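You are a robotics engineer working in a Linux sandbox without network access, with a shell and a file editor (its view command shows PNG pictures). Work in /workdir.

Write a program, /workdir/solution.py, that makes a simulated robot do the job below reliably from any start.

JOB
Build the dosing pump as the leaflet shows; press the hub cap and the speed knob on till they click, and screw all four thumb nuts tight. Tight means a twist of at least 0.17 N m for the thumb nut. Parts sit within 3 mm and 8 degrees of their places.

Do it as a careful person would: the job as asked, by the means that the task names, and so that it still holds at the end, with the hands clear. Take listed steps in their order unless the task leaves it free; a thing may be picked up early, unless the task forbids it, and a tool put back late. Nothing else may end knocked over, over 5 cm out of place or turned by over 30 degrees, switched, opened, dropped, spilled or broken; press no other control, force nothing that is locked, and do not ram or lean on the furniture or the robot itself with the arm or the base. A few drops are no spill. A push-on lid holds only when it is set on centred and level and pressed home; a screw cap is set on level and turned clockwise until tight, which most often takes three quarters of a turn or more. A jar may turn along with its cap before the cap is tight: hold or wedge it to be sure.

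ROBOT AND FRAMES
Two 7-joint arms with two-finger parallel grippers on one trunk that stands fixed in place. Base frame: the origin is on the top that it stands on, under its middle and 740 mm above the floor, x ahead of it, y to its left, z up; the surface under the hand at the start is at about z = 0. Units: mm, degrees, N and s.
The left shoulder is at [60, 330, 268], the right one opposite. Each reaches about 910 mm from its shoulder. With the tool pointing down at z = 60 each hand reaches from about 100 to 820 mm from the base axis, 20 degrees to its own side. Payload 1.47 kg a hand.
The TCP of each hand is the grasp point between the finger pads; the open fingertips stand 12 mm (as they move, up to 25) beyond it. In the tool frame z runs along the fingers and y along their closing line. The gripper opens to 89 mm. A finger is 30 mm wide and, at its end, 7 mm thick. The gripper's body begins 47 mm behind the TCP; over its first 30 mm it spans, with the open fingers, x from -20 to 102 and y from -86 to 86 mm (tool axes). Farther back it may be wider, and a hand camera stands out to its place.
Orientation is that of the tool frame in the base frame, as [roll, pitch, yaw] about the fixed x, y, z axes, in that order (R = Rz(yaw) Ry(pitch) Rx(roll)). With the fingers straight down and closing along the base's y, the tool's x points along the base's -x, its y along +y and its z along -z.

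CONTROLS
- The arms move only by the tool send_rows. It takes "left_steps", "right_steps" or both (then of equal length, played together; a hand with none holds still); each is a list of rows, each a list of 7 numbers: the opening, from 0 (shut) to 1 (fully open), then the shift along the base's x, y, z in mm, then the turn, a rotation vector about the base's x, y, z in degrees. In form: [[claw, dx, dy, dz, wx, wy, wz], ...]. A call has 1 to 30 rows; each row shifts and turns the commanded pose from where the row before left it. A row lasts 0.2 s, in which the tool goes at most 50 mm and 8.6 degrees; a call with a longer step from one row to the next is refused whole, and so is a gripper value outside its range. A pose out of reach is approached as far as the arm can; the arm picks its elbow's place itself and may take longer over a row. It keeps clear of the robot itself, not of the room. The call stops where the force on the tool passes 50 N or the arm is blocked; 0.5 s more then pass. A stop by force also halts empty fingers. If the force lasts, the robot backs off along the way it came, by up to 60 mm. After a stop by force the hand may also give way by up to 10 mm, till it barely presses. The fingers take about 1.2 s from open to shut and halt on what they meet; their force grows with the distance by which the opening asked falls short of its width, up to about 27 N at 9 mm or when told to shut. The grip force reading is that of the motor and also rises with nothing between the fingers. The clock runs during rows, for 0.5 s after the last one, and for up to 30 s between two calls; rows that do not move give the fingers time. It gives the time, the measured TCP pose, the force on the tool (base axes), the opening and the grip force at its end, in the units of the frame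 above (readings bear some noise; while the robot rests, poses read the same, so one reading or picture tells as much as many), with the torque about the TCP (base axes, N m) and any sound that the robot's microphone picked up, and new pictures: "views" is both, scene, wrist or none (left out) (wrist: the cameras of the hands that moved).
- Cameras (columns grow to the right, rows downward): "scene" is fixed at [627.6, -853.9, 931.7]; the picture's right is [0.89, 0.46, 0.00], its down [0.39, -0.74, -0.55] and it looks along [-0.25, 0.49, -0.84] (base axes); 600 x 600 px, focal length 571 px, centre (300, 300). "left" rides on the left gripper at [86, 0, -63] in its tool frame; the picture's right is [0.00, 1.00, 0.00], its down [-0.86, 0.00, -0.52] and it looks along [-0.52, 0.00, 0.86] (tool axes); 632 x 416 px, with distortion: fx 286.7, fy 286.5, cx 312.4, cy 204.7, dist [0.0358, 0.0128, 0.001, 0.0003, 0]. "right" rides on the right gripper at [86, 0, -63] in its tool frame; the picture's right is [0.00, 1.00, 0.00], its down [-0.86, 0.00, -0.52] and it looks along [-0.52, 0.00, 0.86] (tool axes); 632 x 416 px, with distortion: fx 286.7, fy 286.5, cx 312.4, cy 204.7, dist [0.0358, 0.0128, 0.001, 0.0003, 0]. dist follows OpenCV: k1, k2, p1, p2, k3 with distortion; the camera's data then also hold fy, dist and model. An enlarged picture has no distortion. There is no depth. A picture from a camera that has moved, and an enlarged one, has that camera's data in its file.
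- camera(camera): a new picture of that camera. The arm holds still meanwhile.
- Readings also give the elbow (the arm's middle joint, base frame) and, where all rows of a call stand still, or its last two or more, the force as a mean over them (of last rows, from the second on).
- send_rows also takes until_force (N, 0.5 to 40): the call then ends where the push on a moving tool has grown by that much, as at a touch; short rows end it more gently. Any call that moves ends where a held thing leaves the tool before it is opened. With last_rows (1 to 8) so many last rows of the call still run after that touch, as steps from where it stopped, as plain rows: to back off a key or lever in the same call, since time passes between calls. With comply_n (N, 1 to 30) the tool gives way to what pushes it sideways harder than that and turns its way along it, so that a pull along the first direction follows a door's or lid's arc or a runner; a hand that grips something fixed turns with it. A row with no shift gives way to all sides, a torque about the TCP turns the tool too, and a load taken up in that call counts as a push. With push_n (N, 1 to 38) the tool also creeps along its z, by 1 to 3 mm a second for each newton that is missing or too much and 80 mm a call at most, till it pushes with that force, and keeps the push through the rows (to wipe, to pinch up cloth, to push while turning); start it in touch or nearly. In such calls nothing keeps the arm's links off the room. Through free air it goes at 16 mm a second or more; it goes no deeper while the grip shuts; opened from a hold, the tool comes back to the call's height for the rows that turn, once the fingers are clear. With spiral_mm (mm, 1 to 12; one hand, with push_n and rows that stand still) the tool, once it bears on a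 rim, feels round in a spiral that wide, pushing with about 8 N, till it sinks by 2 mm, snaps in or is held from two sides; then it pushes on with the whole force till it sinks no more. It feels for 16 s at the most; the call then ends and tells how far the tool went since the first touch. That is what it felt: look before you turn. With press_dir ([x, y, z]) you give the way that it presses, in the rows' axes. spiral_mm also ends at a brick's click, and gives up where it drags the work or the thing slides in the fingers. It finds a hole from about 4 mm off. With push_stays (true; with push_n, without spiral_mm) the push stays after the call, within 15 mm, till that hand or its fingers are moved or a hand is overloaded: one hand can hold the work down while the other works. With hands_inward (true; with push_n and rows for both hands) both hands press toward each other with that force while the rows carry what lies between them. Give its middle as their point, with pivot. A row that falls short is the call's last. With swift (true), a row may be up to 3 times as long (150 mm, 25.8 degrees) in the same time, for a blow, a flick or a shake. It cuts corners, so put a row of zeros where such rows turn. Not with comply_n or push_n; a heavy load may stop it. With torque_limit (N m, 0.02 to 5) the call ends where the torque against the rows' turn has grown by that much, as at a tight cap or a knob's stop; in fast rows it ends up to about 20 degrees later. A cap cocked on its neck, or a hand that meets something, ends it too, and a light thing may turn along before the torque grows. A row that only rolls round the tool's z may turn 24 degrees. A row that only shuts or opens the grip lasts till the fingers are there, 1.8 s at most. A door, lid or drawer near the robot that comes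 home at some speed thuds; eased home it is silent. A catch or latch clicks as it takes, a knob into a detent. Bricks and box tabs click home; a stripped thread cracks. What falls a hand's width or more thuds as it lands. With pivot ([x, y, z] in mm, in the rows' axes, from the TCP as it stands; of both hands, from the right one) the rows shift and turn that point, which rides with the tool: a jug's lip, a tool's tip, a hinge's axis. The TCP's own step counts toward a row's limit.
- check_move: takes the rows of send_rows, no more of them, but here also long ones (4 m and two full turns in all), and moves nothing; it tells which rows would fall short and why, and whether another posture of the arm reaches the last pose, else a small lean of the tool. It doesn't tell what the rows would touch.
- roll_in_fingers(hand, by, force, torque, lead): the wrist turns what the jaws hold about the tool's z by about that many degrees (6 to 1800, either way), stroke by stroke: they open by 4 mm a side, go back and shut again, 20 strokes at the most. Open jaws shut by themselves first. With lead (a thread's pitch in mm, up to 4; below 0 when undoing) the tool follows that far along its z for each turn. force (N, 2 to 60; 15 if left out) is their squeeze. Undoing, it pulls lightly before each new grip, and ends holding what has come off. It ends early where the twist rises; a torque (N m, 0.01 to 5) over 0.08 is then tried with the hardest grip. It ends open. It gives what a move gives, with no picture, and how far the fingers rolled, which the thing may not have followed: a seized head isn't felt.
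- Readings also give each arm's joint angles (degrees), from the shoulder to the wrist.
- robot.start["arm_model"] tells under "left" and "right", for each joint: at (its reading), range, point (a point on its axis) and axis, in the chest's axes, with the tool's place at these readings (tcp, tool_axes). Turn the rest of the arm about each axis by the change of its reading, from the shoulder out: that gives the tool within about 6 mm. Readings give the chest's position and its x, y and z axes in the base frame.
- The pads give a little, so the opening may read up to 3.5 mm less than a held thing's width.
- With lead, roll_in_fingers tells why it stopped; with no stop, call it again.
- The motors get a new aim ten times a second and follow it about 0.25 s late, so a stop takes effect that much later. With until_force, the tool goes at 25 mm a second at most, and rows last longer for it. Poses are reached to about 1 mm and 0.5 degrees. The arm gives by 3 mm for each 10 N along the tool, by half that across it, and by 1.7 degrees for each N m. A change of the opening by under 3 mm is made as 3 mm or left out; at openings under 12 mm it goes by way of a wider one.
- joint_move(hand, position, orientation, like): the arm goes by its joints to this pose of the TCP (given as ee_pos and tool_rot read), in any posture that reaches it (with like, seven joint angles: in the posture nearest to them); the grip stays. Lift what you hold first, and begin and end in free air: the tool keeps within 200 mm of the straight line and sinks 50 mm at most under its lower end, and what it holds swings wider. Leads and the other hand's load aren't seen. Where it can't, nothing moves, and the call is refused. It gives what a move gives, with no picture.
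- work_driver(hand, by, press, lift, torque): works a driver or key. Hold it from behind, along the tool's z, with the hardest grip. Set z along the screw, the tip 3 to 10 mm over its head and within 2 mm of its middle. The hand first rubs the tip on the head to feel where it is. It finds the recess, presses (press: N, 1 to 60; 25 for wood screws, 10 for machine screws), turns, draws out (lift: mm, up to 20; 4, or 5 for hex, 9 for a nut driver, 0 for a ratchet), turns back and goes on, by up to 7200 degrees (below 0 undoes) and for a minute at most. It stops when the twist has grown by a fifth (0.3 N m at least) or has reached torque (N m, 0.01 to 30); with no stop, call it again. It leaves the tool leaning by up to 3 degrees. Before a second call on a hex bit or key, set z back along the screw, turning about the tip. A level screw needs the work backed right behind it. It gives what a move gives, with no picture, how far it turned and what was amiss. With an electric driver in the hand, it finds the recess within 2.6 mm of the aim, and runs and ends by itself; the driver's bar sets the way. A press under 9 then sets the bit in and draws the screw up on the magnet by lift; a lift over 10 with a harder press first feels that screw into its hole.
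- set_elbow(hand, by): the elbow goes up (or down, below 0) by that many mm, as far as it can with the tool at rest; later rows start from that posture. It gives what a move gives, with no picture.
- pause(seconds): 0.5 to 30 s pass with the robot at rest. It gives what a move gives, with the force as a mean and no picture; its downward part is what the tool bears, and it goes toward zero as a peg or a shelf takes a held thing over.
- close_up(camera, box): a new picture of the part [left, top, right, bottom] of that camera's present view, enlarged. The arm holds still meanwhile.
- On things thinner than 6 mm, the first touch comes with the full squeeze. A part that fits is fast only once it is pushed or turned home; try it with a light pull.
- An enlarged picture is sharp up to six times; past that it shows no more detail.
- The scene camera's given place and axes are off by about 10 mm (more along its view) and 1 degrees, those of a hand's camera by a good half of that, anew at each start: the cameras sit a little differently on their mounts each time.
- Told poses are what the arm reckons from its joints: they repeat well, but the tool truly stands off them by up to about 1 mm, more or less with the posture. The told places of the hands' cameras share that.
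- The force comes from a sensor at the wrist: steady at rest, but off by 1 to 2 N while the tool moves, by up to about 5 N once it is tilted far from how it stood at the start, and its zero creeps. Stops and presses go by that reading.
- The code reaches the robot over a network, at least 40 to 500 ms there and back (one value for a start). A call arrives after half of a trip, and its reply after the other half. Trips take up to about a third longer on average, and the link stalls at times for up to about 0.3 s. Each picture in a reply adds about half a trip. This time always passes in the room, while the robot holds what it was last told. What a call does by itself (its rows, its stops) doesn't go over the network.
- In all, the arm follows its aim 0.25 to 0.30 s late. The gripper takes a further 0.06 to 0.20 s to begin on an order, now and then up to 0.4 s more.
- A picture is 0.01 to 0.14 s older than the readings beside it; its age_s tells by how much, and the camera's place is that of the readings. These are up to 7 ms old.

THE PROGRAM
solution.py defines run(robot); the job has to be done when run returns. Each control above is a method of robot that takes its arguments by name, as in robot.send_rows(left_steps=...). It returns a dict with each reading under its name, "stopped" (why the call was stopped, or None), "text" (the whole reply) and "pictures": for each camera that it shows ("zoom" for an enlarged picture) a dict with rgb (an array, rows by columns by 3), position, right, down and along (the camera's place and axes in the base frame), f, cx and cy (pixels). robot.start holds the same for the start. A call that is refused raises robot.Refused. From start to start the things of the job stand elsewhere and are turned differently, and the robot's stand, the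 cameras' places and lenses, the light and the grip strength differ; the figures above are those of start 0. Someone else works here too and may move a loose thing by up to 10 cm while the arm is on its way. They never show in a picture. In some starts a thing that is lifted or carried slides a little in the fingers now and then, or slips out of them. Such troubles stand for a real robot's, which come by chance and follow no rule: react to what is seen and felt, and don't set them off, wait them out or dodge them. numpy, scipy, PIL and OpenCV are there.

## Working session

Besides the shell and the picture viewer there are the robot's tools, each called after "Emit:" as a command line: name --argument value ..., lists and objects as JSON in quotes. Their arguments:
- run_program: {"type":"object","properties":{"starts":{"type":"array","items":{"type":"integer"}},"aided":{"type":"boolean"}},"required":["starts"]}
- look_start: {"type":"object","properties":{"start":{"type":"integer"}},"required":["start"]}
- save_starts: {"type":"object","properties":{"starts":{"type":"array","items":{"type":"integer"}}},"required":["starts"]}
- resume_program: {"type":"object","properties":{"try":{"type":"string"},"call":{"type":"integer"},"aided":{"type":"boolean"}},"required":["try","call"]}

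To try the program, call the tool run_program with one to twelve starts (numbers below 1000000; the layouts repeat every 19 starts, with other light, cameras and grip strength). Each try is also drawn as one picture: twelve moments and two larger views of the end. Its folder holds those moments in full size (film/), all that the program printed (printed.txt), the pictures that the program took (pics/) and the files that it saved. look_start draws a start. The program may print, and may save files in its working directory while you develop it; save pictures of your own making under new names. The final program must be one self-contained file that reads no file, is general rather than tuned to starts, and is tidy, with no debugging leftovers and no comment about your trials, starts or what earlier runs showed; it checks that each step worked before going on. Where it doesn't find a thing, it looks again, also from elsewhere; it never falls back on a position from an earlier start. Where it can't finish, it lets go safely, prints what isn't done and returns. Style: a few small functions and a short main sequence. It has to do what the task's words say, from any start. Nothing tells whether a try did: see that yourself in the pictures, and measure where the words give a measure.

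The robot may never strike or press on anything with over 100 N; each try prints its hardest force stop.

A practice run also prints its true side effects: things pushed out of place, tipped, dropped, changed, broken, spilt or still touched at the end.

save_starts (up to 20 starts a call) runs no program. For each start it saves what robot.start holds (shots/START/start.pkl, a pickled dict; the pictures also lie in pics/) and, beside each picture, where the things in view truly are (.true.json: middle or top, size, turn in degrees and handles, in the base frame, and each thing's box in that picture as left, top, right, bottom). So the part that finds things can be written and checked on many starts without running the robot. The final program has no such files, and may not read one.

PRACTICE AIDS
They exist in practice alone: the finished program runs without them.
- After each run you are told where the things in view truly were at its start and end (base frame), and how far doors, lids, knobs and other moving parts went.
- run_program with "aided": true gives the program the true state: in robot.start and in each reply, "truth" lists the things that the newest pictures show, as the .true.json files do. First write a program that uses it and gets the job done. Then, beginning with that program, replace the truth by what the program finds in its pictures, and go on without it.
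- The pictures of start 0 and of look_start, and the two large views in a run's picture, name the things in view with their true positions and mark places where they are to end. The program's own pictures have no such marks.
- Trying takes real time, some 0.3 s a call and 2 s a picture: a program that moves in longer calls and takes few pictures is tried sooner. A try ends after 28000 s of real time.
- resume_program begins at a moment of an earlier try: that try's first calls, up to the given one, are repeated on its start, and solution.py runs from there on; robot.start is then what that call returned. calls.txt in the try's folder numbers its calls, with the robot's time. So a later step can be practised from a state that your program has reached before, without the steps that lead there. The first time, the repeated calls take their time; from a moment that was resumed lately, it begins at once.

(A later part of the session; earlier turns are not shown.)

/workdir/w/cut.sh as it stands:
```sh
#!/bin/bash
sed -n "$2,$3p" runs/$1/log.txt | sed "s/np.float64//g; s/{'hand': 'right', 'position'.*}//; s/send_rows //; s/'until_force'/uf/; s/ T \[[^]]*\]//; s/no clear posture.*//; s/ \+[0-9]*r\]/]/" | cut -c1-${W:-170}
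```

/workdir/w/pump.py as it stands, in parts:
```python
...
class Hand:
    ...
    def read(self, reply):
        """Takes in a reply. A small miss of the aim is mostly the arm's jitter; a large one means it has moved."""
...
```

Emit:
run_program --starts '[264,266,267,268,269,270,271,272,274,275,282,284]'

```text
start 264: the program ran to its end; ended at 1886 s after 795 calls; force stops 0; side effects: none; picture: runs/058_start264/film.png
truly, at the start (base frame, mm): pump motor middle [342.0, -306.0, 69.0], turned -44.0 degrees; thrust washer middle [253.0, -114.0, 22.0], turned -45.0 degrees; drive disc middle [151.0, -11.0, 25.0], turned -45.0 degrees; roller pin middle [101.0, -60.0, 22.0], turned -45.0 degrees; roller pin middle [136.0, -96.0, 22.0], turned -45.0 degrees; roller pin middle [171.0, -131.0, 22.0], turned -45.0 degrees; roller middle [299.0, -446.0, 10.0], turned -3.0 degrees; keeper disc middle [203.0, -64.0, 24.0], turned -45.0 degrees; track housing middle [469.0, -426.0, 28.0], turned 30.0 degrees; inlet fitting middle [804.0, -517.0, 15.0], turned 112.0 degrees; outlet fitting middle [515.0, -689.0, 15.0], turned -29.0 degrees; pump cover middle [603.0, -496.0, 30.0], turned -45.0 degrees; speed knob middle [211.0, -355.0, 9.0], turned 160.0 degrees; thumb nut middle [372.0, -526.0, 8.0], turned -173.0 degrees; thumb nut middle [564.0, -390.0, 8.0], turned -120.0 degrees; thumb nut middle [714.0, -624.0, 8.0], turned -76.0 degrees
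truly, at the end (base frame, mm): pump motor middle [342.0, -306.0, 69.0], turned -44.0 degrees; keeper disc middle [321.0, -285.0, 98.0], turned -44.0 degrees; track housing middle [320.0, -285.0, 90.0], turned -44.0 degrees; inlet fitting middle [266.0, -316.0, 102.0], turned -44.0 degrees; outlet fitting middle [292.0, -340.0, 102.0], turned -44.0 degrees; pump cover middle [321.0, -285.0, 128.0], turned -44.0 degrees; hub cap middle [321.0, -285.0, 110.0], turned -73.0 degrees; speed knob middle [388.0, -351.0, 72.0], turned -120.0 degrees; thumb nut middle [322.0, -342.0, 131.0], turned -171.0 degrees; thumb nut middle [320.0, -229.0, 131.0], turned -82.0 degrees; thumb nut middle [377.0, -284.0, 131.0], turned -74.0 degrees; thumb nut middle [264.0, -286.0, 131.0], turned 150.0 degrees; cover parts board middle [582.0, -553.0, 10.0], turned -45.0 degrees; dosing pump leaflet middle [552.0, -42.0, 133.0], turned -31.0 degrees
Trying again, since the part has slipped out of the fingers.
The pump is built.

start 266: the program ran to its end; ended at 1648 s after 830 calls; force stops 0; side effects: none; picture: runs/058_start266/film.png
truly, at the start (base frame, mm): pump motor middle [307.0, -331.0, 69.0], turned -59.0 degrees; thrust washer middle [318.0, -79.0, 22.0], turned -48.0 degrees; drive disc middle [221.0, 29.0, 25.0], turned -48.0 degrees; roller pin middle [169.0, -18.0, 22.0], turned -48.0 degrees; roller middle [297.0, 39.0, 10.0], turned -30.0 degrees; roller pin middle [202.0, -55.0, 22.0], turned -48.0 degrees; roller middle [409.0, -272.0, 10.0], turned 71.0 degrees; roller pin middle [235.0, -92.0, 22.0], turned -48.0 degrees; roller middle [417.0, -180.0, 10.0], turned -148.0 degrees; keeper disc middle [271.0, -27.0, 24.0], turned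 -48.0 degrees; track housing middle [534.0, -311.0, 28.0], turned -115.0 degrees; inlet fitting middle [509.0, -541.0, 15.0], turned -129.0 degrees; outlet fitting middle [733.0, -569.0, 15.0], turned 27.0 degrees; pump cover middle [666.0, -399.0, 30.0], turned -41.0 degrees; hub cap middle [145.0, -267.0, 7.0], turned 65.0 degrees; speed knob middle [456.0, -390.0, 9.0], turned 128.0 degrees
truly, at the end (base frame, mm): pump motor middle [307.0, -331.0, 69.0], turned -59.0 degrees; thrust washer middle [292.0, -306.0, 64.0], turned -151.0 degrees; roller middle [311.0, -295.0, 85.0], turned -105.0 degrees; roller middle [293.0, -326.0, 85.0], turned 161.0 degrees; roller middle [274.0, -295.0, 85.0], turned 152.0 degrees; keeper disc middle [292.0, -305.0, 98.0], turned -59.0 degrees; track housing middle [292.0, -305.0, 90.0], turned -59.0 degrees; inlet fitting middle [232.0, -320.0, 102.0], turned -59.0 degrees; outlet fitting middle [250.0, -351.0, 102.0], turned -59.0 degrees; pump cover middle [292.0, -305.0, 128.0], turned -59.0 degrees; hub cap middle [292.0, -305.0, 111.0], turned -6.0 degrees; speed knob middle [340.0, -386.0, 72.0], turned 99.0 degrees; thumb nut middle [278.0, -360.0, 131.0], turned -68.0 degrees; thumb nut middle [347.0, -319.0, 131.0], turned 28.0 degrees; thumb nut middle [305.0, -251.0, 131.0], turned 148.0 degrees; thumb nut middle [237.0, -292.0, 131.0], turned -156.0 degrees
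The pump is built.

start 267: the program ran to its end; ended at 2000 s after 856 calls; force stops 0; side effects: none; picture: runs/058_start267/film.png
truly, at the start (base frame, mm): pump motor middle [333.0, -313.0, 69.0], turned 81.0 degrees; thrust washer middle [297.0, -108.0, 22.0], turned -48.0 degrees; drive disc middle [200.0, -1.0, 25.0], turned -48.0 degrees; roller pin middle [148.0, -47.0, 22.0], turned -48.0 degrees; roller middle [367.0, -73.0, 9.0], turned 132.0 degrees; roller pin middle [181.0, -85.0, 22.0], turned -48.0 degrees; roller pin middle [215.0, -122.0, 22.0], turned -48.0 degrees; roller middle [444.0, -175.0, 10.0], turned 81.0 degrees; keeper disc middle [250.0, -56.0, 24.0], turned -48.0 degrees; track housing middle [454.0, -440.0, 28.0], turned 133.0 degrees; inlet fitting middle [596.0, -342.0, 15.0], turned 126.0 degrees; outlet fitting middle [633.0, -583.0, 27.0], turned 164.0 degrees; pump cover middle [635.0, -458.0, 30.0], turned -45.0 degrees; hub cap middle [79.0, -163.0, 7.0], turned 176.0 degrees; speed knob middle [103.0, -209.0, 9.0], turned -165.0 degrees; thumb nut middle [753.0, -446.0, 8.0], turned -43.0 degrees
truly, at the end (base frame, mm): pump motor middle [332.0, -313.0, 69.0], turned 80.0 degrees; roller middle [307.0, -339.0, 85.0], turned 99.0 degrees; keeper disc middle [328.0, -343.0, 98.0], turned -159.0 degrees; track housing middle [327.0, -342.0, 90.0], turned 81.0 degrees; inlet fitting middle [382.0, -369.0, 102.0], turned 81.0 degrees; outlet fitting middle [388.0, -334.0, 102.0], turned 81.0 degrees; pump cover middle [326.0, -342.0, 128.0], turned -10.0 degrees; hub cap middle [327.0, -342.0, 110.0], turned -94.0 degrees; speed knob middle [343.0, -250.0, 72.0], turned -126.0 degrees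; thumb nut middle [294.0, -296.0, 131.0], turned -109.0 degrees; thumb nut middle [281.0, -375.0, 131.0], turned -139.0 degrees; thumb nut middle [373.0, -310.0, 131.0], turned -36.0 degrees; thumb nut middle [360.0, -389.0, 131.0], turned 29.0 degrees; dosing pump leaflet middle [542.0, -46.0, 133.0], turned -46.0 degrees
Trying again, since the hub cap was not gripped.
Trying again, since the thumb nut is not tight yet.
The pump is built.

start 268: the program ran to its end; ended at 1857 s after 781 calls; force stops 0; side effects: none; picture: runs/058_start268/film.png
truly, at the start (base frame, mm): pump motor middle [280.0, -396.0, 69.0], turned -134.0 degrees; thrust washer middle [280.0, -187.0, 22.0], turned -50.0 degrees; drive disc middle [186.0, -77.0, 25.0], turned -50.0 degrees; roller pin middle [133.0, -122.0, 22.0], turned -50.0 degrees; roller pin middle [165.0, -160.0, 22.0], turned -50.0 degrees; roller middle [215.0, -262.0, 22.0], turned 162.0 degrees; roller pin middle [197.0, -198.0, 22.0], turned -50.0 degrees; keeper disc middle [234.0, -134.0, 24.0], turned -50.0 degrees; track housing middle [491.0, -372.0, 28.0], turned 43.0 degrees; inlet fitting middle [464.0, -615.0, 15.0], turned 76.0 degrees; outlet fitting middle [776.0, -582.0, 15.0], turned 40.0 degrees; pump cover middle [659.0, -483.0, 30.0], turned -46.0 degrees; hub cap middle [-12.0, -260.0, 7.0], turned 131.0 degrees; thumb nut middle [427.0, -259.0, 8.0], turned -24.0 degrees; thumb nut middle [415.0, -508.0, 8.0], turned 49.0 degrees; thumb nut middle [645.0, -608.0, 20.0], turned -135.0 degrees
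truly, at the end (base frame, mm): pump motor middle [280.0, -396.0, 69.0], turned -134.0 degrees; keeper disc middle [302.0, -374.0, 98.0], turned 106.0 degrees; track housing middle [301.0, -375.0, 90.0], turned -134.0 degrees; inlet fitting middle [271.0, -321.0, 102.0], turned -134.0 degrees; outlet fitting middle [245.0, -347.0, 102.0], turned -134.0 degrees; pump cover middle [301.0, -374.0, 128.0], turned -44.0 degrees; hub cap middle [301.0, -375.0, 110.0], turned 0.0 degrees; speed knob middle [236.0, -443.0, 72.0], turned 142.0 degrees; thumb nut middle [358.0, -373.0, 131.0], turned -70.0 degrees; thumb nut middle [244.0, -376.0, 131.0], turned 20.0 degrees; thumb nut middle [302.0, -431.0, 131.0], turned -161.0 degrees; thumb nut middle [300.0, -318.0, 131.0], turned 93.0 degrees; cover parts board middle [637.0, -539.0, 10.0], turned -46.0 degrees
Trying again, since the roller was not gripped.
Trying again, since the part has slipped out of the fingers.
The pump is built.

start 269: the program ran to its end; ended at 1891 s after 943 calls; force stops 0; side effects: none; picture: runs/058_start269/film.png
truly, at the start (base frame, mm): pump motor middle [337.0, -318.0, 69.0], turned -123.0 degrees; thrust washer middle [285.0, -71.0, 22.0], turned -48.0 degrees; drive disc middle [187.0, 37.0, 25.0], turned -48.0 degrees; roller pin middle [135.0, -11.0, 22.0], turned -48.0 degrees; roller pin middle [169.0, -48.0, 22.0], turned -48.0 degrees; roller middle [272.0, 91.0, 10.0], turned 24.0 degrees; roller pin middle [203.0, -85.0, 22.0], turned -48.0 degrees; roller middle [303.0, -186.0, 10.0], turned 158.0 degrees; keeper disc middle [238.0, -19.0, 24.0], turned -48.0 degrees; track housing middle [483.0, -405.0, 28.0], turned -45.0 degrees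; inlet fitting middle [689.0, -484.0, 27.0], turned 125.0 degrees; outlet fitting middle [694.0, -545.0, 27.0], turned 69.0 degrees; pump cover middle [723.0, -388.0, 30.0], turned -50.0 degrees; hub cap middle [323.0, 56.0, 7.0], turned 63.0 degrees; speed knob middle [388.0, -54.0, 9.0], turned 77.0 degrees; thumb nut middle [832.0, -502.0, 8.0], turned -97.0 degrees
truly, at the end (base frame, mm): pump motor middle [337.0, -318.0, 69.0], turned -123.0 degrees; thrust washer middle [354.0, -293.0, 64.0], turned -38.0 degrees; roller pin middle [355.0, -271.0, 87.0], turned -83.0 degrees; roller middle [372.0, -304.0, 85.0], turned -72.0 degrees; roller pin middle [335.0, -302.0, 87.0], turned -91.0 degrees; roller middle [355.0, -271.0, 85.0], turned 154.0 degrees; keeper disc middle [354.0, -293.0, 98.0], turned -123.0 degrees; track housing middle [353.0, -293.0, 90.0], turned -122.0 degrees; inlet fitting middle [313.0, -246.0, 102.0], turned -122.0 degrees; outlet fitting middle [294.0, -276.0, 102.0], turned -122.0 degrees; pump cover middle [353.0, -292.0, 128.0], turned -33.0 degrees; hub cap middle [353.0, -293.0, 110.0], turned -46.0 degrees; speed knob middle [302.0, -372.0, 72.0], turned 120.0 degrees; thumb nut middle [298.0, -305.0, 131.0], turned -39.0 degrees; thumb nut middle [408.0, -281.0, 131.0], turned -25.0 degrees; thumb nut middle [365.0, -348.0, 131.0], turned -115.0 degrees
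Trying again, since the part has slipped out of the fingers.
The pump is built.

start 270: the program ran to its end; ended at 1974 s after 871 calls; force stops 0; side effects: none; picture: runs/058_start270/film.png
truly, at the start (base frame, mm): pump motor middle [261.0, -340.0, 69.0], turned 35.0 degrees; thrust washer middle [255.0, -122.0, 22.0], turned -46.0 degrees; drive disc middle [155.0, -17.0, 25.0], turned -46.0 degrees; roller middle [302.0, -15.0, 10.0], turned 16.0 degrees; roller middle [284.0, 26.0, 10.0], turned 76.0 degrees; roller pin middle [174.0, -138.0, 22.0], turned -46.0 degrees; roller middle [75.0, -216.0, 10.0], turned 63.0 degrees; keeper disc middle [207.0, -71.0, 24.0], turned -46.0 degrees; track housing middle [446.0, -232.0, 28.0], turned -38.0 degrees; inlet fitting middle [603.0, -547.0, 27.0], turned -134.0 degrees; outlet fitting middle [735.0, -585.0, 15.0], turned -135.0 degrees; pump cover middle [653.0, -438.0, 30.0], turned -46.0 degrees; hub cap middle [398.0, -140.0, 7.0], turned 66.0 degrees; speed knob middle [138.0, -254.0, 9.0], turned 48.0 degrees; thumb nut middle [694.0, -602.0, 8.0], turned 128.0 degrees; thumb nut middle [511.0, -639.0, 8.0], turned 96.0 degrees
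truly, at the end (base frame, mm): pump motor middle [261.0, -340.0, 69.0], turned 35.0 degrees; track housing middle [236.0, -357.0, 90.0], turned 35.0 degrees; inlet fitting middle [255.0, -416.0, 102.0], turned 35.0 degrees; outlet fitting middle [284.0, -396.0, 102.0], turned 35.0 degrees; pump cover middle [237.0, -357.0, 128.0], turned -54.0 degrees; hub cap middle [237.0, -357.0, 110.0], turned 86.0 degrees; speed knob middle [314.0, -303.0, 72.0], turned 27.0 degrees; thumb nut middle [181.0, -347.0, 131.0], turned 138.0 degrees; thumb nut middle [227.0, -413.0, 131.0], turned 66.0 degrees; thumb nut middle [292.0, -367.0, 131.0], turned 177.0 degrees; thumb nut middle [246.0, -301.0, 131.0], turned 139.0 degrees; dosing pump leaflet middle [566.0, -56.0, 133.0], turned -53.0 degrees; cover parts board middle [631.0, -494.0, 10.0], turned -46.0 degrees
Trying again, since the part has slipped out of the fingers.
The pump is built.

start 271: the program ran to its end; ended at 1899 s after 723 calls; force stops 0; side effects: none; picture: runs/058_start271/film.png
truly, at the start (base frame, mm): pump motor middle [500.0, -261.0, 69.0], turned -57.0 degrees; thrust washer middle [339.0, -100.0, 22.0], turned -48.0 degrees; drive disc middle [241.0, 7.0, 25.0], turned -48.0 degrees; roller pin middle [189.0, -40.0, 22.0], turned -48.0 degrees; roller pin middle [223.0, -77.0, 22.0], turned -48.0 degrees; roller middle [276.0, -255.0, 9.0], turned -143.0 degrees; roller pin middle [257.0, -114.0, 22.0], turned -48.0 degrees; roller middle [134.0, -186.0, 10.0], turned -165.0 degrees; keeper disc middle [292.0, -48.0, 24.0], turned -48.0 degrees; track housing middle [317.0, -305.0, 28.0], turned -133.0 degrees; inlet fitting middle [712.0, -330.0, 15.0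], turned -110.0 degrees; outlet fitting middle [588.0, -621.0, 15.0], turned -141.0 degrees; pump cover middle [670.0, -423.0, 30.0], turned -45.0 degrees; hub cap middle [329.0, 36.0, 7.0], turned 107.0 degrees; speed knob middle [170.0, 94.0, 9.0], turned 113.0 degrees; thumb nut middle [724.0, -573.0, 8.0], turned -120.0 degrees
truly, at the end (base frame, mm): pump motor middle [500.0, -261.0, 69.0], turned -57.0 degrees; thrust washer middle [485.0, -236.0, 64.0], turned -150.0 degrees; roller pin middle [502.0, -224.0, 87.0], turned -133.0 degrees; roller pin middle [485.0, -256.0, 87.0], turned -15.0 degrees; keeper disc middle [484.0, -235.0, 98.0], turned -58.0 degrees; track housing middle [484.0, -235.0, 90.0], turned -57.0 degrees; inlet fitting middle [425.0, -252.0, 102.0], turned -57.0 degrees; outlet fitting middle [444.0, -282.0, 102.0], turned -57.0 degrees; pump cover middle [485.0, -235.0, 128.0], turned -57.0 degrees; hub cap middle [484.0, -235.0, 110.0], turned 64.0 degrees; speed knob middle [535.0, -315.0, 72.0], turned -6.0 degrees; thumb nut middle [539.0, -248.0, 131.0], turned -98.0 degrees; thumb nut middle [429.0, -223.0, 131.0], turned 93.0 degrees; thumb nut middle [472.0, -291.0, 131.0], turned 36.0 degrees; thumb nut middle [496.0, -180.0, 131.0], turned -78.0 degrees; dosing pump leaflet middle [627.0, -64.0, 133.0], turned -45.0 degrees
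The pump is built.

start 272: the program ran to its end; ended at 1899 s after 871 calls; force stops 0; side effects: none; picture: runs/058_start272/film.png
truly, at the start (base frame, mm): pump motor middle [332.0, -304.0, 69.0], turned -45.0 degrees; thrust washer middle [295.0, -90.0, 22.0], turned -41.0 degrees; drive disc middle [185.0, 4.0, 25.0], turned -41.0 degrees; roller pin middle [140.0, -49.0, 22.0], turned -41.0 degrees; roller middle [114.0, -228.0, 10.0], turned 132.0 degrees; roller pin middle [178.0, -82.0, 22.0], turned -41.0 degrees; roller pin middle [216.0, -114.0, 22.0], turned -41.0 degrees; roller middle [213.0, -306.0, 10.0], turned 35.0 degrees; keeper disc middle [242.0, -45.0, 24.0], turned -41.0 degrees; track housing middle [453.0, -454.0, 28.0], turned 142.0 degrees; inlet fitting middle [799.0, -522.0, 15.0], turned 156.0 degrees; outlet fitting middle [547.0, -319.0, 15.0], turned 77.0 degrees; pump cover middle [616.0, -493.0, 30.0], turned -47.0 degrees; hub cap middle [425.0, -219.0, 7.0], turned 32.0 degrees; speed knob middle [247.0, 37.0, 9.0], turned -29.0 degrees; thumb nut middle [559.0, -661.0, 20.0], turned -57.0 degrees
truly, at the end (base frame, mm): pump motor middle [332.0, -304.0, 69.0], turned -45.0 degrees; thrust washer middle [311.0, -282.0, 64.0], turned -130.0 degrees; drive disc middle [311.0, -282.0, 70.0], turned -46.0 degrees; roller pin middle [317.0, -303.0, 87.0], turned -10.0 degrees; roller middle [292.0, -277.0, 85.0], turned 115.0 degrees; keeper disc middle [311.0, -282.0, 98.0], turned -46.0 degrees; track housing middle [311.0, -283.0, 90.0], turned -45.0 degrees; inlet fitting middle [257.0, -312.0, 102.0], turned -45.0 degrees; outlet fitting middle [282.0, -337.0, 102.0], turned -45.0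 degrees; pump cover middle [312.0, -282.0, 128.0], turned -45.0 degrees; hub cap middle [311.0, -283.0, 110.0], turned 32.0 degrees; speed knob middle [377.0, -349.0, 72.0], turned -104.0 degrees; thumb nut middle [311.0, -226.0, 131.0], turned -35.0 degrees; thumb nut middle [367.0, -283.0, 131.0], turned -79.0 degrees; thumb nut middle [254.0, -282.0, 131.0], turned -167.0 degrees; thumb nut middle [311.0, -339.0, 131.0], turned -126.0 degrees
Trying again, since the part has slipped out of the fingers.
Trying again, since the part has slipped out of the fingers.
Trying again, since the thumb nut was not gripped.
The pump is built.

start 274: the program ran to its end; ended at 2222 s after 1214 calls; force stops 0; side effects: none; picture: runs/058_start274/film.png
truly, at the start (base frame, mm): pump motor middle [307.0, -453.0, 69.0], turned -138.0 degrees; thrust washer middle [276.0, -120.0, 22.0], turned -45.0 degrees; drive disc middle [173.0, -18.0, 25.0], turned -45.0 degrees; roller pin middle [124.0, -67.0, 22.0], turned -45.0 degrees; roller middle [88.0, -31.0, 10.0], turned -68.0 degrees; roller pin middle [159.0, -102.0, 22.0], turned -45.0 degrees; roller middle [387.0, -124.0, 10.0], turned -65.0 degrees; roller pin middle [194.0, -138.0, 22.0], turned -45.0 degrees; roller middle [103.0, -219.0, 10.0], turned 121.0 degrees; keeper disc middle [226.0, -71.0, 24.0], turned -45.0 degrees; track housing middle [481.0, -284.0, 28.0], turned -68.0 degrees; inlet fitting middle [665.0, -319.0, 15.0], turned 76.0 degrees; outlet fitting middle [400.0, -529.0, 15.0], turned -46.0 degrees; pump cover middle [599.0, -500.0, 30.0], turned -43.0 degrees; hub cap middle [379.0, -193.0, 7.0], turned 45.0 degrees; speed knob middle [441.0, -399.0, 9.0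], turned 163.0 degrees
truly, at the end (base frame, mm): pump motor middle [307.0, -452.0, 69.0], turned -138.0 degrees; thrust washer middle [329.0, -432.0, 64.0], turned -48.0 degrees; roller middle [344.0, -448.0, 85.0], turned -83.0 degrees; roller pin middle [309.0, -437.0, 87.0], turned -108.0 degrees; keeper disc middle [329.0, -433.0, 98.0], turned -138.0 degrees; track housing middle [329.0, -432.0, 90.0], turned -138.0 degrees; inlet fitting middle [302.0, -376.0, 102.0], turned -138.0 degrees; outlet fitting middle [276.0, -401.0, 102.0], turned -138.0 degrees; pump cover middle [330.0, -432.0, 128.0], turned -48.0 degrees; hub cap middle [329.0, -432.0, 110.0], turned -4.0 degrees; speed knob middle [259.0, -495.0, 72.0], turned 160.0 degrees; thumb nut middle [273.0, -429.0, 131.0], turned -87.0 degrees; thumb nut middle [386.0, -436.0, 131.0], turned -133.0 degrees; thumb nut middle [326.0, -489.0, 131.0], turned 100.0 degrees; thumb nut middle [332.0, -376.0, 131.0], turned 99.0 degrees; cover parts board middle [579.0, -557.0, 10.0], turned -43.0 degrees
The pump is built.

start 275: the program ran to its end; ended at 1876 s after 769 calls; force stops 0; side effects: none; picture: runs/058_start275/film.png
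truly, at the start (base frame, mm): pump motor middle [274.0, -403.0, 69.0], turned 23.0 degrees; thrust washer middle [276.0, -120.0, 22.0], turned -45.0 degrees; drive disc middle [173.0, -18.0, 25.0], turned -45.0 degrees; roller pin middle [124.0, -67.0, 22.0], turned -45.0 degrees; roller middle [280.0, 7.0, 10.0], turned -24.0 degrees; roller pin middle [159.0, -102.0, 22.0], turned -45.0 degrees; roller middle [313.0, -44.0, 10.0], turned -134.0 degrees; roller pin middle [194.0, -138.0, 22.0], turned -45.0 degrees; roller middle [85.0, -195.0, 10.0], turned -81.0 degrees; keeper disc middle [226.0, -71.0, 24.0], turned -45.0 degrees; track housing middle [511.0, -319.0, 28.0], turned 71.0 degrees; inlet fitting middle [722.0, -569.0, 15.0], turned 26.0 degrees; outlet fitting middle [782.0, -479.0, 9.0], turned -63.0 degrees; pump cover middle [635.0, -458.0, 30.0], turned -45.0 degrees; hub cap middle [263.0, 64.0, 7.0], turned 13.0 degrees; speed knob middle [375.0, -124.0, 9.0], turned -127.0 degrees
truly, at the end (base frame, mm): pump motor middle [274.0, -403.0, 69.0], turned 23.0 degrees; thrust washer middle [246.0, -415.0, 64.0], turned -66.0 degrees; roller middle [238.0, -397.0, 85.0], turned -135.0 degrees; roller middle [234.0, -433.0, 85.0], turned -126.0 degrees; keeper disc middle [246.0, -415.0, 98.0], turned 144.0 degrees; track housing middle [246.0, -416.0, 90.0], turned 23.0 degrees; inlet fitting middle [252.0, -477.0, 102.0], turned 23.0 degrees; outlet fitting middle [285.0, -463.0, 102.0], turned 23.0 degrees; pump cover middle [247.0, -416.0, 128.0], turned -67.0 degrees; hub cap middle [246.0, -415.0, 110.0], turned -83.0 degrees; speed knob middle [332.0, -378.0, 72.0], turned -103.0 degrees; thumb nut middle [194.0, -394.0, 131.0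], turned -12.0 degrees; thumb nut middle [299.0, -436.0, 131.0], turned 128.0 degrees; thumb nut middle [267.0, -362.0, 131.0], turned 158.0 degrees; thumb nut middle [225.0, -468.0, 131.0], turned -156.0 degrees; cover parts board middle [614.0, -515.0, 10.0], turned -45.0 degrees
Trying again, since the outlet fitting is not where it was.
The pump is built.

start 282: the program ran to its end; ended at 1812 s after 798 calls; force stops 0; side effects: none; picture: runs/058_start282/film.png
truly, at the start (base frame, mm): pump motor middle [308.0, -358.0, 69.0], turned 47.0 degrees; thrust washer middle [276.0, -120.0, 22.0], turned -45.0 degrees; drive disc middle [173.0, -18.0, 25.0], turned -45.0 degrees; roller middle [392.0, -198.0, 10.0], turned 126.0 degrees; roller middle [168.0, -289.0, 10.0], turned -130.0 degrees; roller middle [303.0, -226.0, 10.0], turned 59.0 degrees; keeper disc middle [226.0, -71.0, 24.0], turned -45.0 degrees; track housing middle [430.0, -473.0, 28.0], turned 44.0 degrees; inlet fitting middle [585.0, -334.0, 15.0], turned -93.0 degrees; outlet fitting middle [787.0, -570.0, 9.0], turned -125.0 degrees; pump cover middle [683.0, -468.0, 30.0], turned -50.0 degrees; hub cap middle [227.0, 71.0, 7.0], turned -164.0 degrees; speed knob middle [73.0, -217.0, 9.0], turned -98.0 degrees; thumb nut middle [487.0, -327.0, 8.0], turned -141.0 degrees; thumb nut middle [618.0, -623.0, 20.0], turned -67.0 degrees; thumb nut middle [455.0, -595.0, 8.0], turned 167.0 degrees
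truly, at the end (base frame, mm): pump motor middle [308.0, -358.0, 69.0], turned 47.0 degrees; roller middle [273.0, -366.0, 85.0], turned 68.0 degrees; keeper disc middle [288.0, -380.0, 98.0], turned 167.0 degrees; track housing middle [288.0, -380.0, 90.0], turned 47.0 degrees; inlet fitting middle [320.0, -434.0, 102.0], turned 47.0 degrees; outlet fitting middle [344.0, -408.0, 102.0], turned 47.0 degrees; pump cover middle [287.0, -380.0, 128.0], turned -43.0 degrees; hub cap middle [288.0, -380.0, 110.0], turned 123.0 degrees; speed knob middle [352.0, -311.0, 72.0], turned -147.0 degrees; thumb nut middle [231.0, -382.0, 131.0], turned 159.0 degrees; thumb nut middle [286.0, -324.0, 131.0], turned -63.0 degrees; thumb nut middle [344.0, -378.0, 131.0], turned 175.0 degrees; thumb nut middle [290.0, -437.0, 131.0], turned -27.0 degrees; dosing pump leaflet middle [561.0, -62.0, 133.0], turned -33.0 degrees; cover parts board middle [657.0, -523.0, 10.0], turned -50.0 degrees
Trying again, since the outlet fitting is not where it was.
The pump is built.

start 284: the program ran to its end; ended at 2071 s after 871 calls; force stops 0; side effects: none; picture: runs/058_start284/film.png
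truly, at the start (base frame, mm): pump motor middle [337.0, -289.0, 69.0], turned 15.0 degrees; thrust washer middle [226.0, -132.0, 22.0], turned -44.0 degrees; drive disc middle [122.0, -31.0, 25.0], turned -44.0 degrees; roller pin middle [73.0, -82.0, 22.0], turned -44.0 degrees; roller middle [358.0, -86.0, 10.0], turned 58.0 degrees; roller pin middle [109.0, -116.0, 22.0], turned -44.0 degrees; roller pin middle [145.0, -151.0, 22.0], turned -44.0 degrees; roller middle [290.0, -94.0, 9.0], turned 124.0 degrees; keeper disc middle [176.0, -83.0, 24.0], turned -44.0 degrees; track housing middle [413.0, -460.0, 28.0], turned -52.0 degrees; inlet fitting middle [678.0, -615.0, 15.0], turned 173.0 degrees; outlet fitting middle [514.0, -674.0, 15.0], turned -110.0 degrees; pump cover middle [628.0, -463.0, 30.0], turned -46.0 degrees; hub cap middle [34.0, -217.0, 7.0], turned -177.0 degrees; speed knob middle [291.0, 13.0, 9.0], turned -109.0 degrees; thumb nut middle [563.0, -536.0, 20.0], turned -155.0 degrees
truly, at the end (base frame, mm): pump motor middle [337.0, -289.0, 69.0], turned 15.0 degrees; roller middle [303.0, -277.0, 85.0], turned -2.0 degrees; keeper disc middle [308.0, -297.0, 98.0], turned 135.0 degrees; track housing middle [308.0, -297.0, 90.0], turned 15.0 degrees; inlet fitting middle [307.0, -359.0, 102.0], turned 15.0 degrees; outlet fitting middle [342.0, -349.0, 102.0], turned 15.0 degrees; pump cover middle [308.0, -297.0, 128.0], turned -75.0 degrees; hub cap middle [308.0, -297.0, 110.0], turned -160.0 degrees; speed knob middle [399.0, -273.0, 72.0], turned -170.0 degrees; thumb nut middle [357.0, -325.0, 131.0], turned -157.0 degrees; thumb nut middle [259.0, -268.0, 131.0], turned -117.0 degrees; thumb nut middle [336.0, -248.0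, 131.0], turned -10.0 degrees; thumb nut middle [279.0, -346.0, 131.0], turned 65.0 degrees; dosing pump leaflet middle [564.0, -88.0, 133.0], turned -50.0 degrees; cover parts board middle [606.0, -519.0, 10.0], turned -46.0 degrees
Trying again, since the part has slipped out of the fingers.
The pump is built.
```

```bash
cd /workdir; grep -n "not tight yet" -B22 -A16 runs/058_start267/log.txt | sed "s/np.float64//g; s/ T \[[^]]*\]//; s/head pan[^|]*|//; s/{'hand': 'right', 'position'.*}//; s/{'hand': 'right', 'by/{by/" | cut -c1-270; ls w/*.png w/*.jpg /tmp/*leaf* 2>/dev/null | head -20
```

```text
663-[ 713  1498s 2228r]   fit#213 LANDMARKS (327.5,-341.7,0.2 y80.7 l0.0) d=[ 0.21 -0.01  0.27] t=[0.   0.   0.17] share=0.76 spread=0.74 len=162
664-[ 714  1498s 2229r]   fit#214 guide16 (327.6,-341.7,0.2 y80.7 l0.0) d=[ 0.04  0.01 -0.  ] t=[0. 0. 0.] share=0.76 spread=0.66 len=44
665-[ 715  1498s 2230r]   fit#215 NUT (280.8,-374.0,183.2 y-174.6 l0.1) d=[-0.13  0.24 -0.  ] t=[-0.01 -0.32  0.02] share=0.87 spread=0.83 len=123
666-[ 715  1498s 2230r] hold [ 4.79 -0.25 29.7 ] axis [ -0.31  -0.04 -57.3 ] w 23.1
667-[ 715  1498s 2230r] aim (277.0,-375.4,152.9 roll197 tilt-0.3 wr223)
668-[ 717  1504s 2235r]   send_rows n=9 {'until_force': 6} [ 276.8 -375.1  164.1] w 23.1 F [ 1.   0.7 -0.3] 
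669-[ 717  1504s 2235r]   feel left 0.5 off goal [-0.25  0.34 11.19] [-0.02 -0.09 -0.21]
670-[ 718  1505s 2238r]   send_rows n=4 {'until_force': 6} [ 276.9 -375.7  158.6] w 23.1 F [0.7 0.4 0.2] stopped in row 4 TOUCH
671-[ 718  1505s 2238r]   feel left 2.4 off goal [-0.15 -0.26  5.69] [-0.01 -0.07 -0.16]
672-[ 721  1508s 2243r]   fit#216 NUT (281.5,-374.8,129.6 y80.7 l0.2) d=[-0.05 -0.12  0.09] t=[0.05 0.19 0.  ] share=0.80 spread=0.79 len=208
673-[ 725  1513s 2246r]   travel -> (281.1,-375.2,190.1 roll147 tilt-0.2 wr227) [-38. -56.  23. 162.  20.  72.  14.]
674-[ 726  1513s 2247r]   fit#217 LANDMARKS (327.4,-341.7,0.1 y80.5 l0.0) d=[-0.01  0.05 -0.05] t=[ 0.    0.   -0.21] share=0.64 spread=0.59 len=53
675-[ 727  1513s 2248r]   fit#218 NUT (281.5,-375.0,129.5 y80.5 l0.2) d=[ 0.18 -0.44  0.01] t=[-0.   -0.    0.02] share=0.70 spread=0.68 len=188
676-[ 728  1516s 2250r]   send_rows n=6 {'until_force': 6} [ 281.3 -374.2  160. ] w 29.1 F [0.8 0.9 0.1] 
677-[ 728  1516s 2250r]   feel left 0.7 off goal [4.25 1.24 7.09] [-0.07  0.21  0.3 ]
678-[ 729  1582s 2366r]   roll_in_fingers n=0 {by': 1800, 'force': 20, 'torque': 0.24, 'lead': 1} [ 282. -375.  157.] w 35.1 F [0.7 0.4 0. ] J [-42. -55.  30. 166.  26.  68. 141.] fingers rolled: 1030.0 | strokes: 7
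679-[ 730  1644s 2486r]   roll_in_fingers n=0 {by': 1800, 'force': 20, 'torque': 0.24, 'lead': 1} [ 281.  -374.6  153.5] w 35.1 F [0.8 0.4 0.1] J [-75. -83.  54. 163.  53.  94. 175.] fingers rolled: 961.0 | strokes: 6
680-[ 731  1646s 2492r]   roll_in_fingers n=0 {by': (1388.5509263319323), 'force': 20, 'torque': 0.24, 'lead': 1} [ 281.  -374.6  153.5] w 23.1 F [0.8 0.3 0.1] J [-75. -83.  54. 163.  53.  94. 175.] fingers rolled: 0.0 | strokes: 0 | stopped: the wrist has no room to ro
681-[ 734  1650s 2497r]   fit#219 NUT (280.3,-374.3,123.5 y80.5 l0.3) d=[-0.99  0.38  0.36] t=[-0.24 -0.39 -0.01] share=0.62 spread=0.61 len=208
682-[ 736  1655s 2500r]   send_rows n=30 {} [ 354.7 -389.   339.5] w 31.2 F [ 0.6  0.6 -0.1] OOR: row 10 (row 10: the arm would meet the robot's body; short by 5.0 mm and 3.0 degrees)
683-[ 737  1656s 2501r]   send_rows n=2 {} [ 354.6 -388.9  339.5] w 31.2 F [ 0.6  0.7 -0.2] OOR: row 1 (row 1: the arm would meet the robot's body; short by 8.0 mm and 4.0 degrees)
684-[ 738  1660s 2503r]   joint_move n=0  [ 511.2 -420.4  339.8] w 31.2 F [0.9 0.3 0.2] J [-12.  -4.   1. 102.  -0.  81.   0.] 
685:Trying again, since the thumb nut is not tight yet.
686-[ 743  1666s 2507r]   joint_move n=0  [ 511.1 -420.   340.1] w 31.2 F [1.3 0.7 0. ] J [-12.  -4.   1. 103.  -0.  81.   0.] 
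687-[ 747  1671s 2510r]   travel -> (279.8,-374.5,183.8 roll177 tilt0.1 wr224) [-12. -52.   0. 164.   0.  67.   3.]
688-[ 748  1671s 2511r]   fit#220 LANDMARKS (326.7,-341.6,0.2 y80.2 l0.0) d=[-0.61  0.06  0.1 ] t=[ 0.    0.   -0.33] share=0.73 spread=0.71 len=131
689-[ 749  1671s 2512r]   fit#221 NUT (280.7,-374.6,123.6 y80.1 l0.3) d=[ 1.33 -0.67  0.05] t=[ 0.  0. -0.] share=0.84 spread=0.82 len=187
690-[ 750  1674s 2514r]   send_rows n=6 {'until_force': 6} [ 279.3 -373.5  153.7] w 31.2 F [ 1.   0.6 -0.4] 
691-[ 750  1674s 2514r]   feel left 0.9 off goal [2.25 1.94 0.79] [ 0.26 -0.17  0.  ]
692-[ 751  1691s 2549r]   roll_in_fingers n=0 {by': (1209.0336597698224), 'force': 20, 'torque': 0.24, 'lead': 1} [ 281.1 -374.5  153.4] w 35.6 F [ 1.   0.4 -0.3] J [-42. -55.  30. 167.  27.  67. 126.] fingers rolled: 188.0 | strokes: 3 | stopped: the twist at the wrist
693-[ 753  1693s 2551r]   fit#222 NUT (280.0,-374.7,124.1 y80.2 l0.1) d=[ 0.64 -0.89  0.86] t=[0.3 0.2 0. ] share=0.71 spread=0.68 len=207
694-[ 756  1703s 2556r]   joint_move n=0  [ 510.1 -424.   339.7] w 35.1 F [ 1.2  0.9 -0.2] J [-22.  -4.  10. 103.   1.  81.  -1.] 
695-[ 756  1703s 2556r] CHECKPOINT 17 call 756
696-[ 756  1703s 2556r] === STEP 17 thumb nut
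697-[ 759  1704s 2557r] direct thumb nut (375.6,-540.3,-0.0 y0.1 l0.0) ('pick', '(375.6,-540.3,30.0 roll184 tilt-0.0 wr379)', 'turn', 105)
698-[ 762  1710s 2560r]   travel -> (375.7,-539.9,90.0 roll183 tilt0.0 wr379) [-31.  -4.  -3. 146.  -0.  37.  -3.]
699-[ 763  1710s 2561r]   fit#223 NUT (375.1,-540.3,0.0 y149.9 l0.0) d=[-0.46 -0.01  0.  ] t=[ 0.   0.  -0.2] share=0.76 spread=0.74 len=209
700-[ 765  1715s 2563r]   send_rows n=13 {'until_force': 6} [ 375.5 -540.4   30.1] w 31.2 F [0.7 0.5 0.2] 
701-[ 765  1715s 2563r]   feel left 0.4 off goal [ 0.4  -0.13  0.11] [-0.14 -0.04  0.02]
w/leaf0.png
w/leaf1.png
w/leaf2.png
w/m1.png
w/m2.png
w/m3.png
w/sc0.png
w/sc12.png
w/sc18.png
w/sc6.png
```

View /workdir/runs/058_start284/film.png

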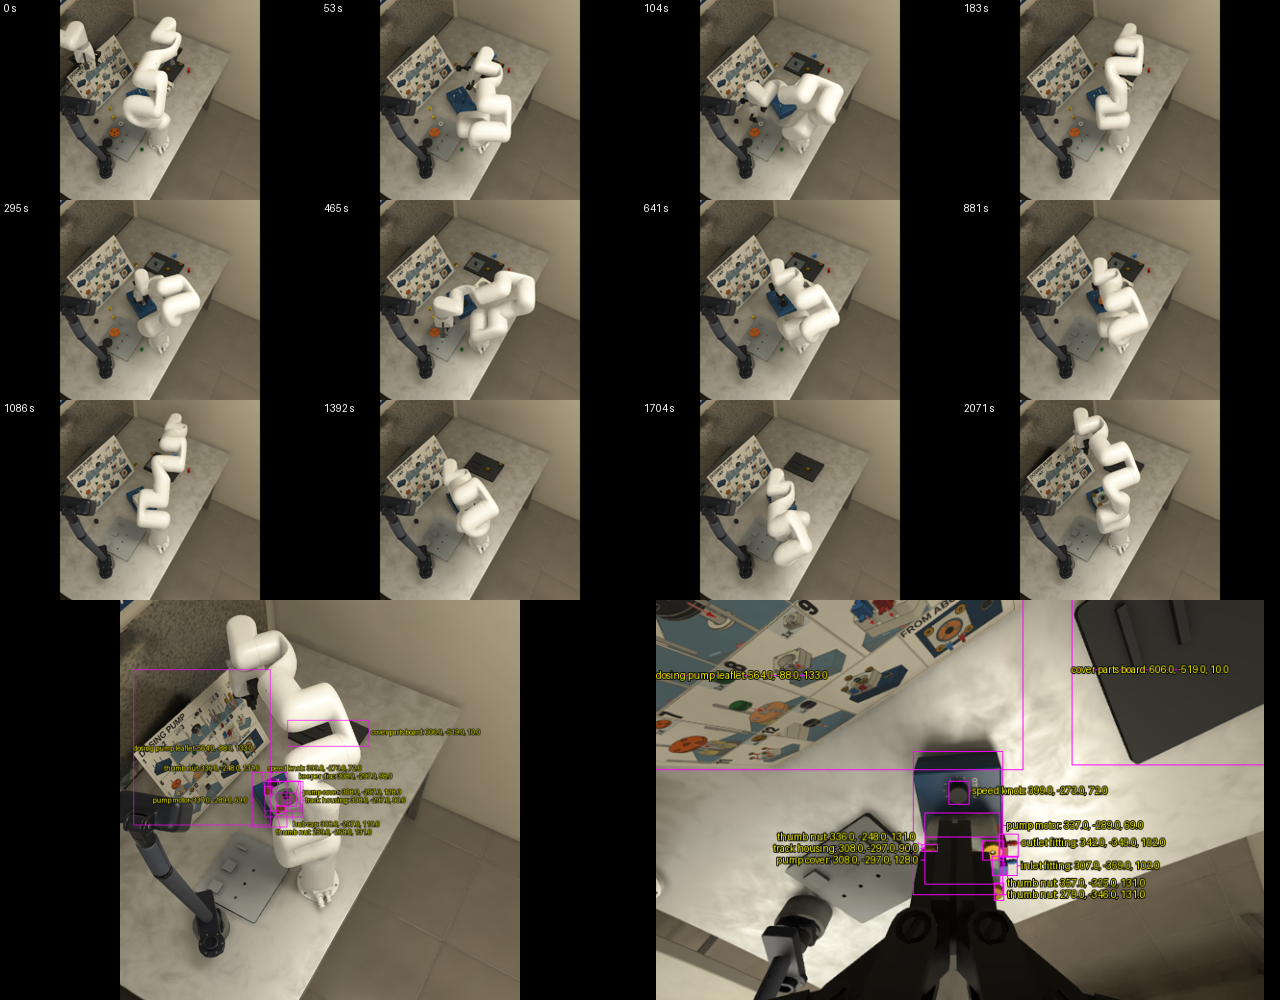

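View /workdir/w/leaf0.png

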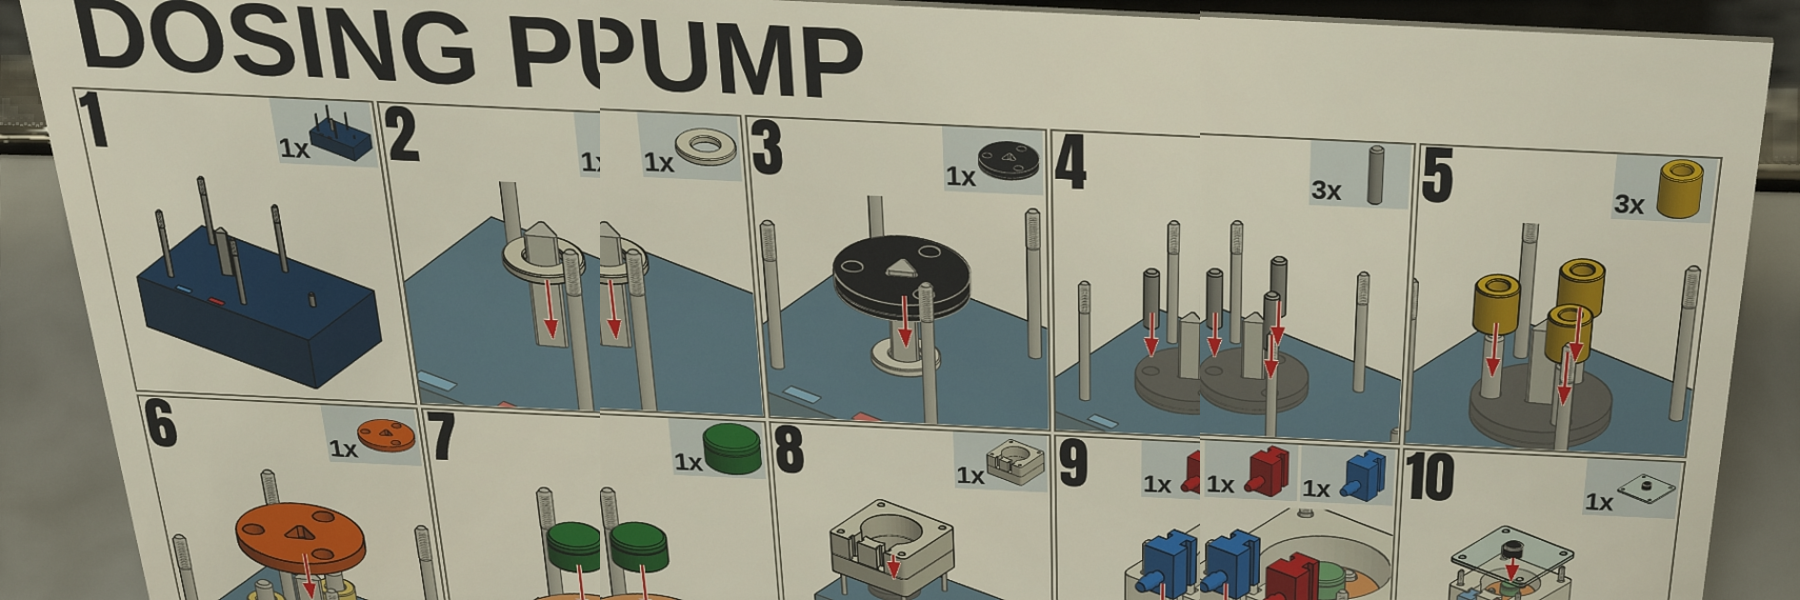

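View /workdir/w/leaf2.png

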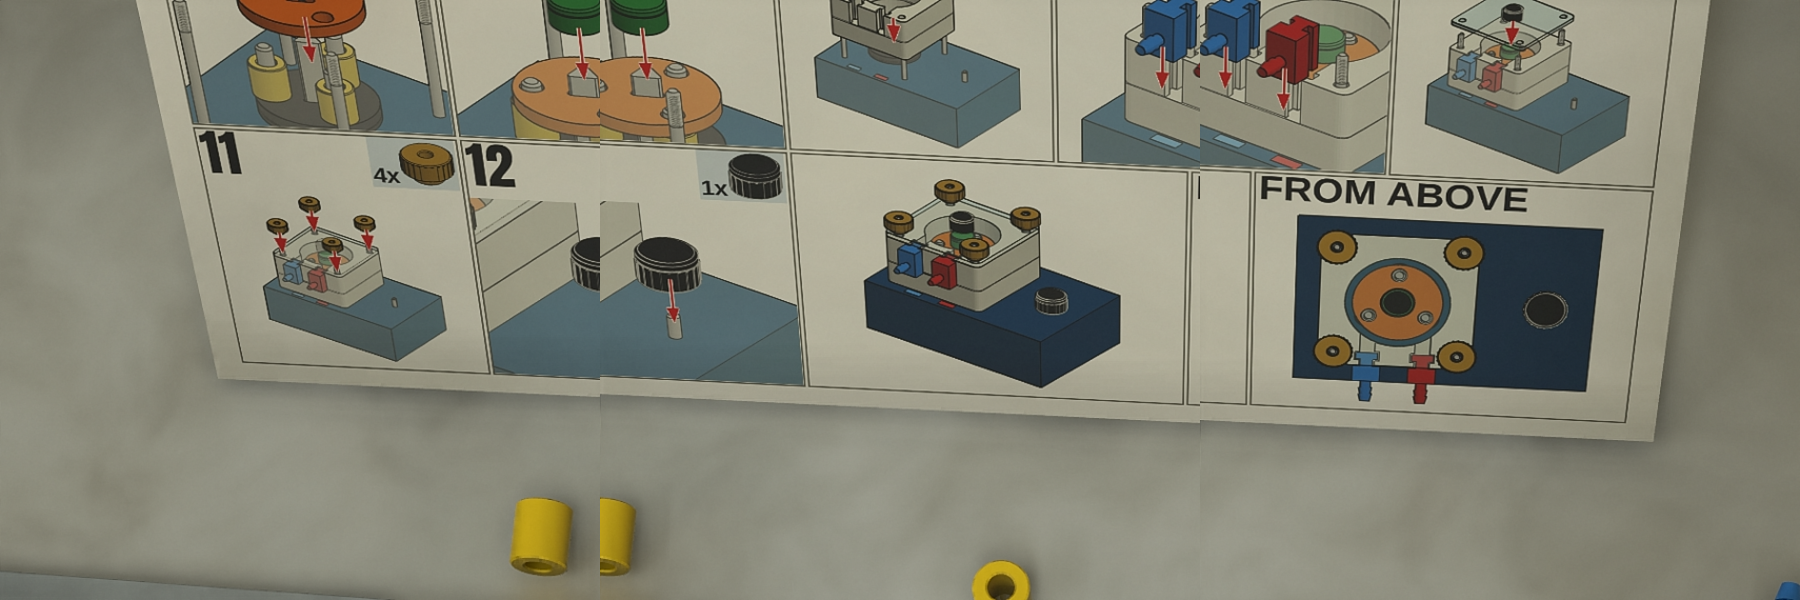

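```bash
cd /workdir; python3 - <<'E'
import ast,re,collections
s=open('w/pump.py').read(); t=ast.parse(s)
names=collections.Counter(n.id for n in ast.walk(t) if isinstance(n,ast.Name) and isinstance(n.ctx,ast.Load))
attrs=collections.Counter(n.attr for n in ast.walk(t) if isinstance(n,ast.Attribute) and isinstance(n.ctx,ast.Load))
defs=[]
for n in t.body:
    if isinstance(n,(ast.FunctionDef,ast.ClassDef)): defs.append(n.name)
    if isinstance(n,ast.Assign): defs+=[x.id for tg in n.targets for x in ast.walk(tg) if isinstance(x,ast.Name)]
    if isinstance(n,(ast.Import,ast.ImportFrom)): defs+=[(a.asname or a.name) for a in n.names]
print('unused',[d for d in defs if not names[d]], 'dups',[d for d,c in collections.Counter(defs).items() if c>1])
for c in t.body:
    if isinstance(c,ast.ClassDef):
        print(c.name,[f.name for f in c.body if isinstance(f,ast.FunctionDef) and not attrs[f.name] and not f.name.startswith('__')])
print('unread attrs',{n.attr for n in ast.walk(t) if isinstance(n,ast.Attribute) and isinstance(n.ctx,ast.Store)}-set(attrs))
for f in ast.walk(t):
    if isinstance(f,ast.FunctionDef):
        st={n.id for n in ast.walk(f) if isinstance(n,ast.Name) and isinstance(n.ctx,ast.Store)}|{a.arg for a in f.args.args}
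        ld={n.id for n in ast.walk(f) if isinstance(n,ast.Name) and isinstance(n.ctx,ast.Load)}
        if st-ld-{'_','self'}: print('unused local',f.name,st-ld-{'_','self'})
        if f.end_lineno-f.lineno>24: print('long',f.name,f.end_lineno-f.lineno)
for i,l in enumerate(s.split('\n'),1):
    if len(l)>120: print(i,len(l),l[:200])
print(len(s.split('\n')))
E
grep -n "print(\|open(" w/pump.py; cat w/build.py
```

```text
unused ['run'] dups []
Trouble []
Lost []
OutOfReach []
Shape []
View ['rays']
Fit []
Hand []
Grip []
Kind []
Thing []
Bench []
Step []
unread attrs set()
long refine 31
long calibrate 26
473 121            np.vstack([rectangle((-20, 20), (inner, inner + thick), tip - back) for back, thick in ((38, 40), (90, 60))])]
498 127         points += [point for point in (eye + rays * depths[:, None])[meeting & (likeness.max(1) > .88)] if 15 < point[2] < 265]
557 121     return ((abs(wrap(hue - np.mean(paint))) < np.ptp(paint) / 2) & (saturation > .33) & (value > 25)).astype(np.float32)
896 125             poses += [at(yaw=yaw) @ frame(turn=side) for side in sides for yaw in range(0, 180 if self.two_way else 360, 10)]
921 125 ROLLER_PIN = Kind('roller pin', PIN, grips(8, (20,), offsets=BESIDE), count=3, two_way=True, stand=4, tray_places=TRAY_HOLES)
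923 121 KEEPER_DISC = Kind('keeper disc', KEEPER, grips(58, (1.2,), DISC_YAWS), THIRDS, (8, 34), stand=20, tray_places=[(0, 55)])
990 124             boxes.append((corners[:, 0].min(), corners[:, 0].max(), 0, abs(corners[:, 1]).max(), -220, corners[:, 2].max()))
993 122         heights = np.arange(max(low if self.held else high, 70 + max(part[-1] for part in boxes)), max(high, 380) + 1, 35)
994 127         paths = (swing(start, goal, height, ramp) for height in heights for ramp in ((.25, .5) if height < high else (.25, 0)))
1156 124     rivals, views, guesses = [other for other in KINDS if other is kind or kind.paint and other.paint == kind.paint], [], []
1258 123             ends.append(cheapest((trouble_of(obstacles, pose, grip.width, least), pose, turn) for pose, turn in poses)[:6])
1319 125         for (tipping, tipping_cost), tilt in itertools.product(tippings(thing, yaw), (-33, -22, -12, 0, 12, 25, 38, 57, 68)):
1376 129         guesses = [hand.pose @ pads @ frame((x, 0, z), (0, swung, spun)) @ inv(pads) @ bench.hold for x, z, swung, spun in slips]
1419 124     gaps = {other: min(norm(other.middle - thing.middle) for thing in things) - other.shape.radius for other in bench.loose}
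1420 132     for thing in sorted((other for other in bench.loose if gaps[other] < 70), key=lambda other: (other not in things, gaps[other])):
1655 128             *(Step(THUMB_NUT, Shape([stud(*STUDS[i])]), at(*STUDS[i], 123), 15, fasten=screw, proud=6.3) for i in (0, 2, 1, 3)),
1693
1214:            print(f'Looking again, since {trouble}.')
1640:            print(f'Trying again, since {trouble}.')
1688:        print('The pump is built.')
1690:        print(f'Stopped, since {trouble}. Not done:', ', '.join(step.kind.name for step in remaining))
import glob
open('/workdir/w/pump.py','w').write(''.join(open(f).read() for f in sorted(glob.glob('/workdir/src/*.py'))))
```

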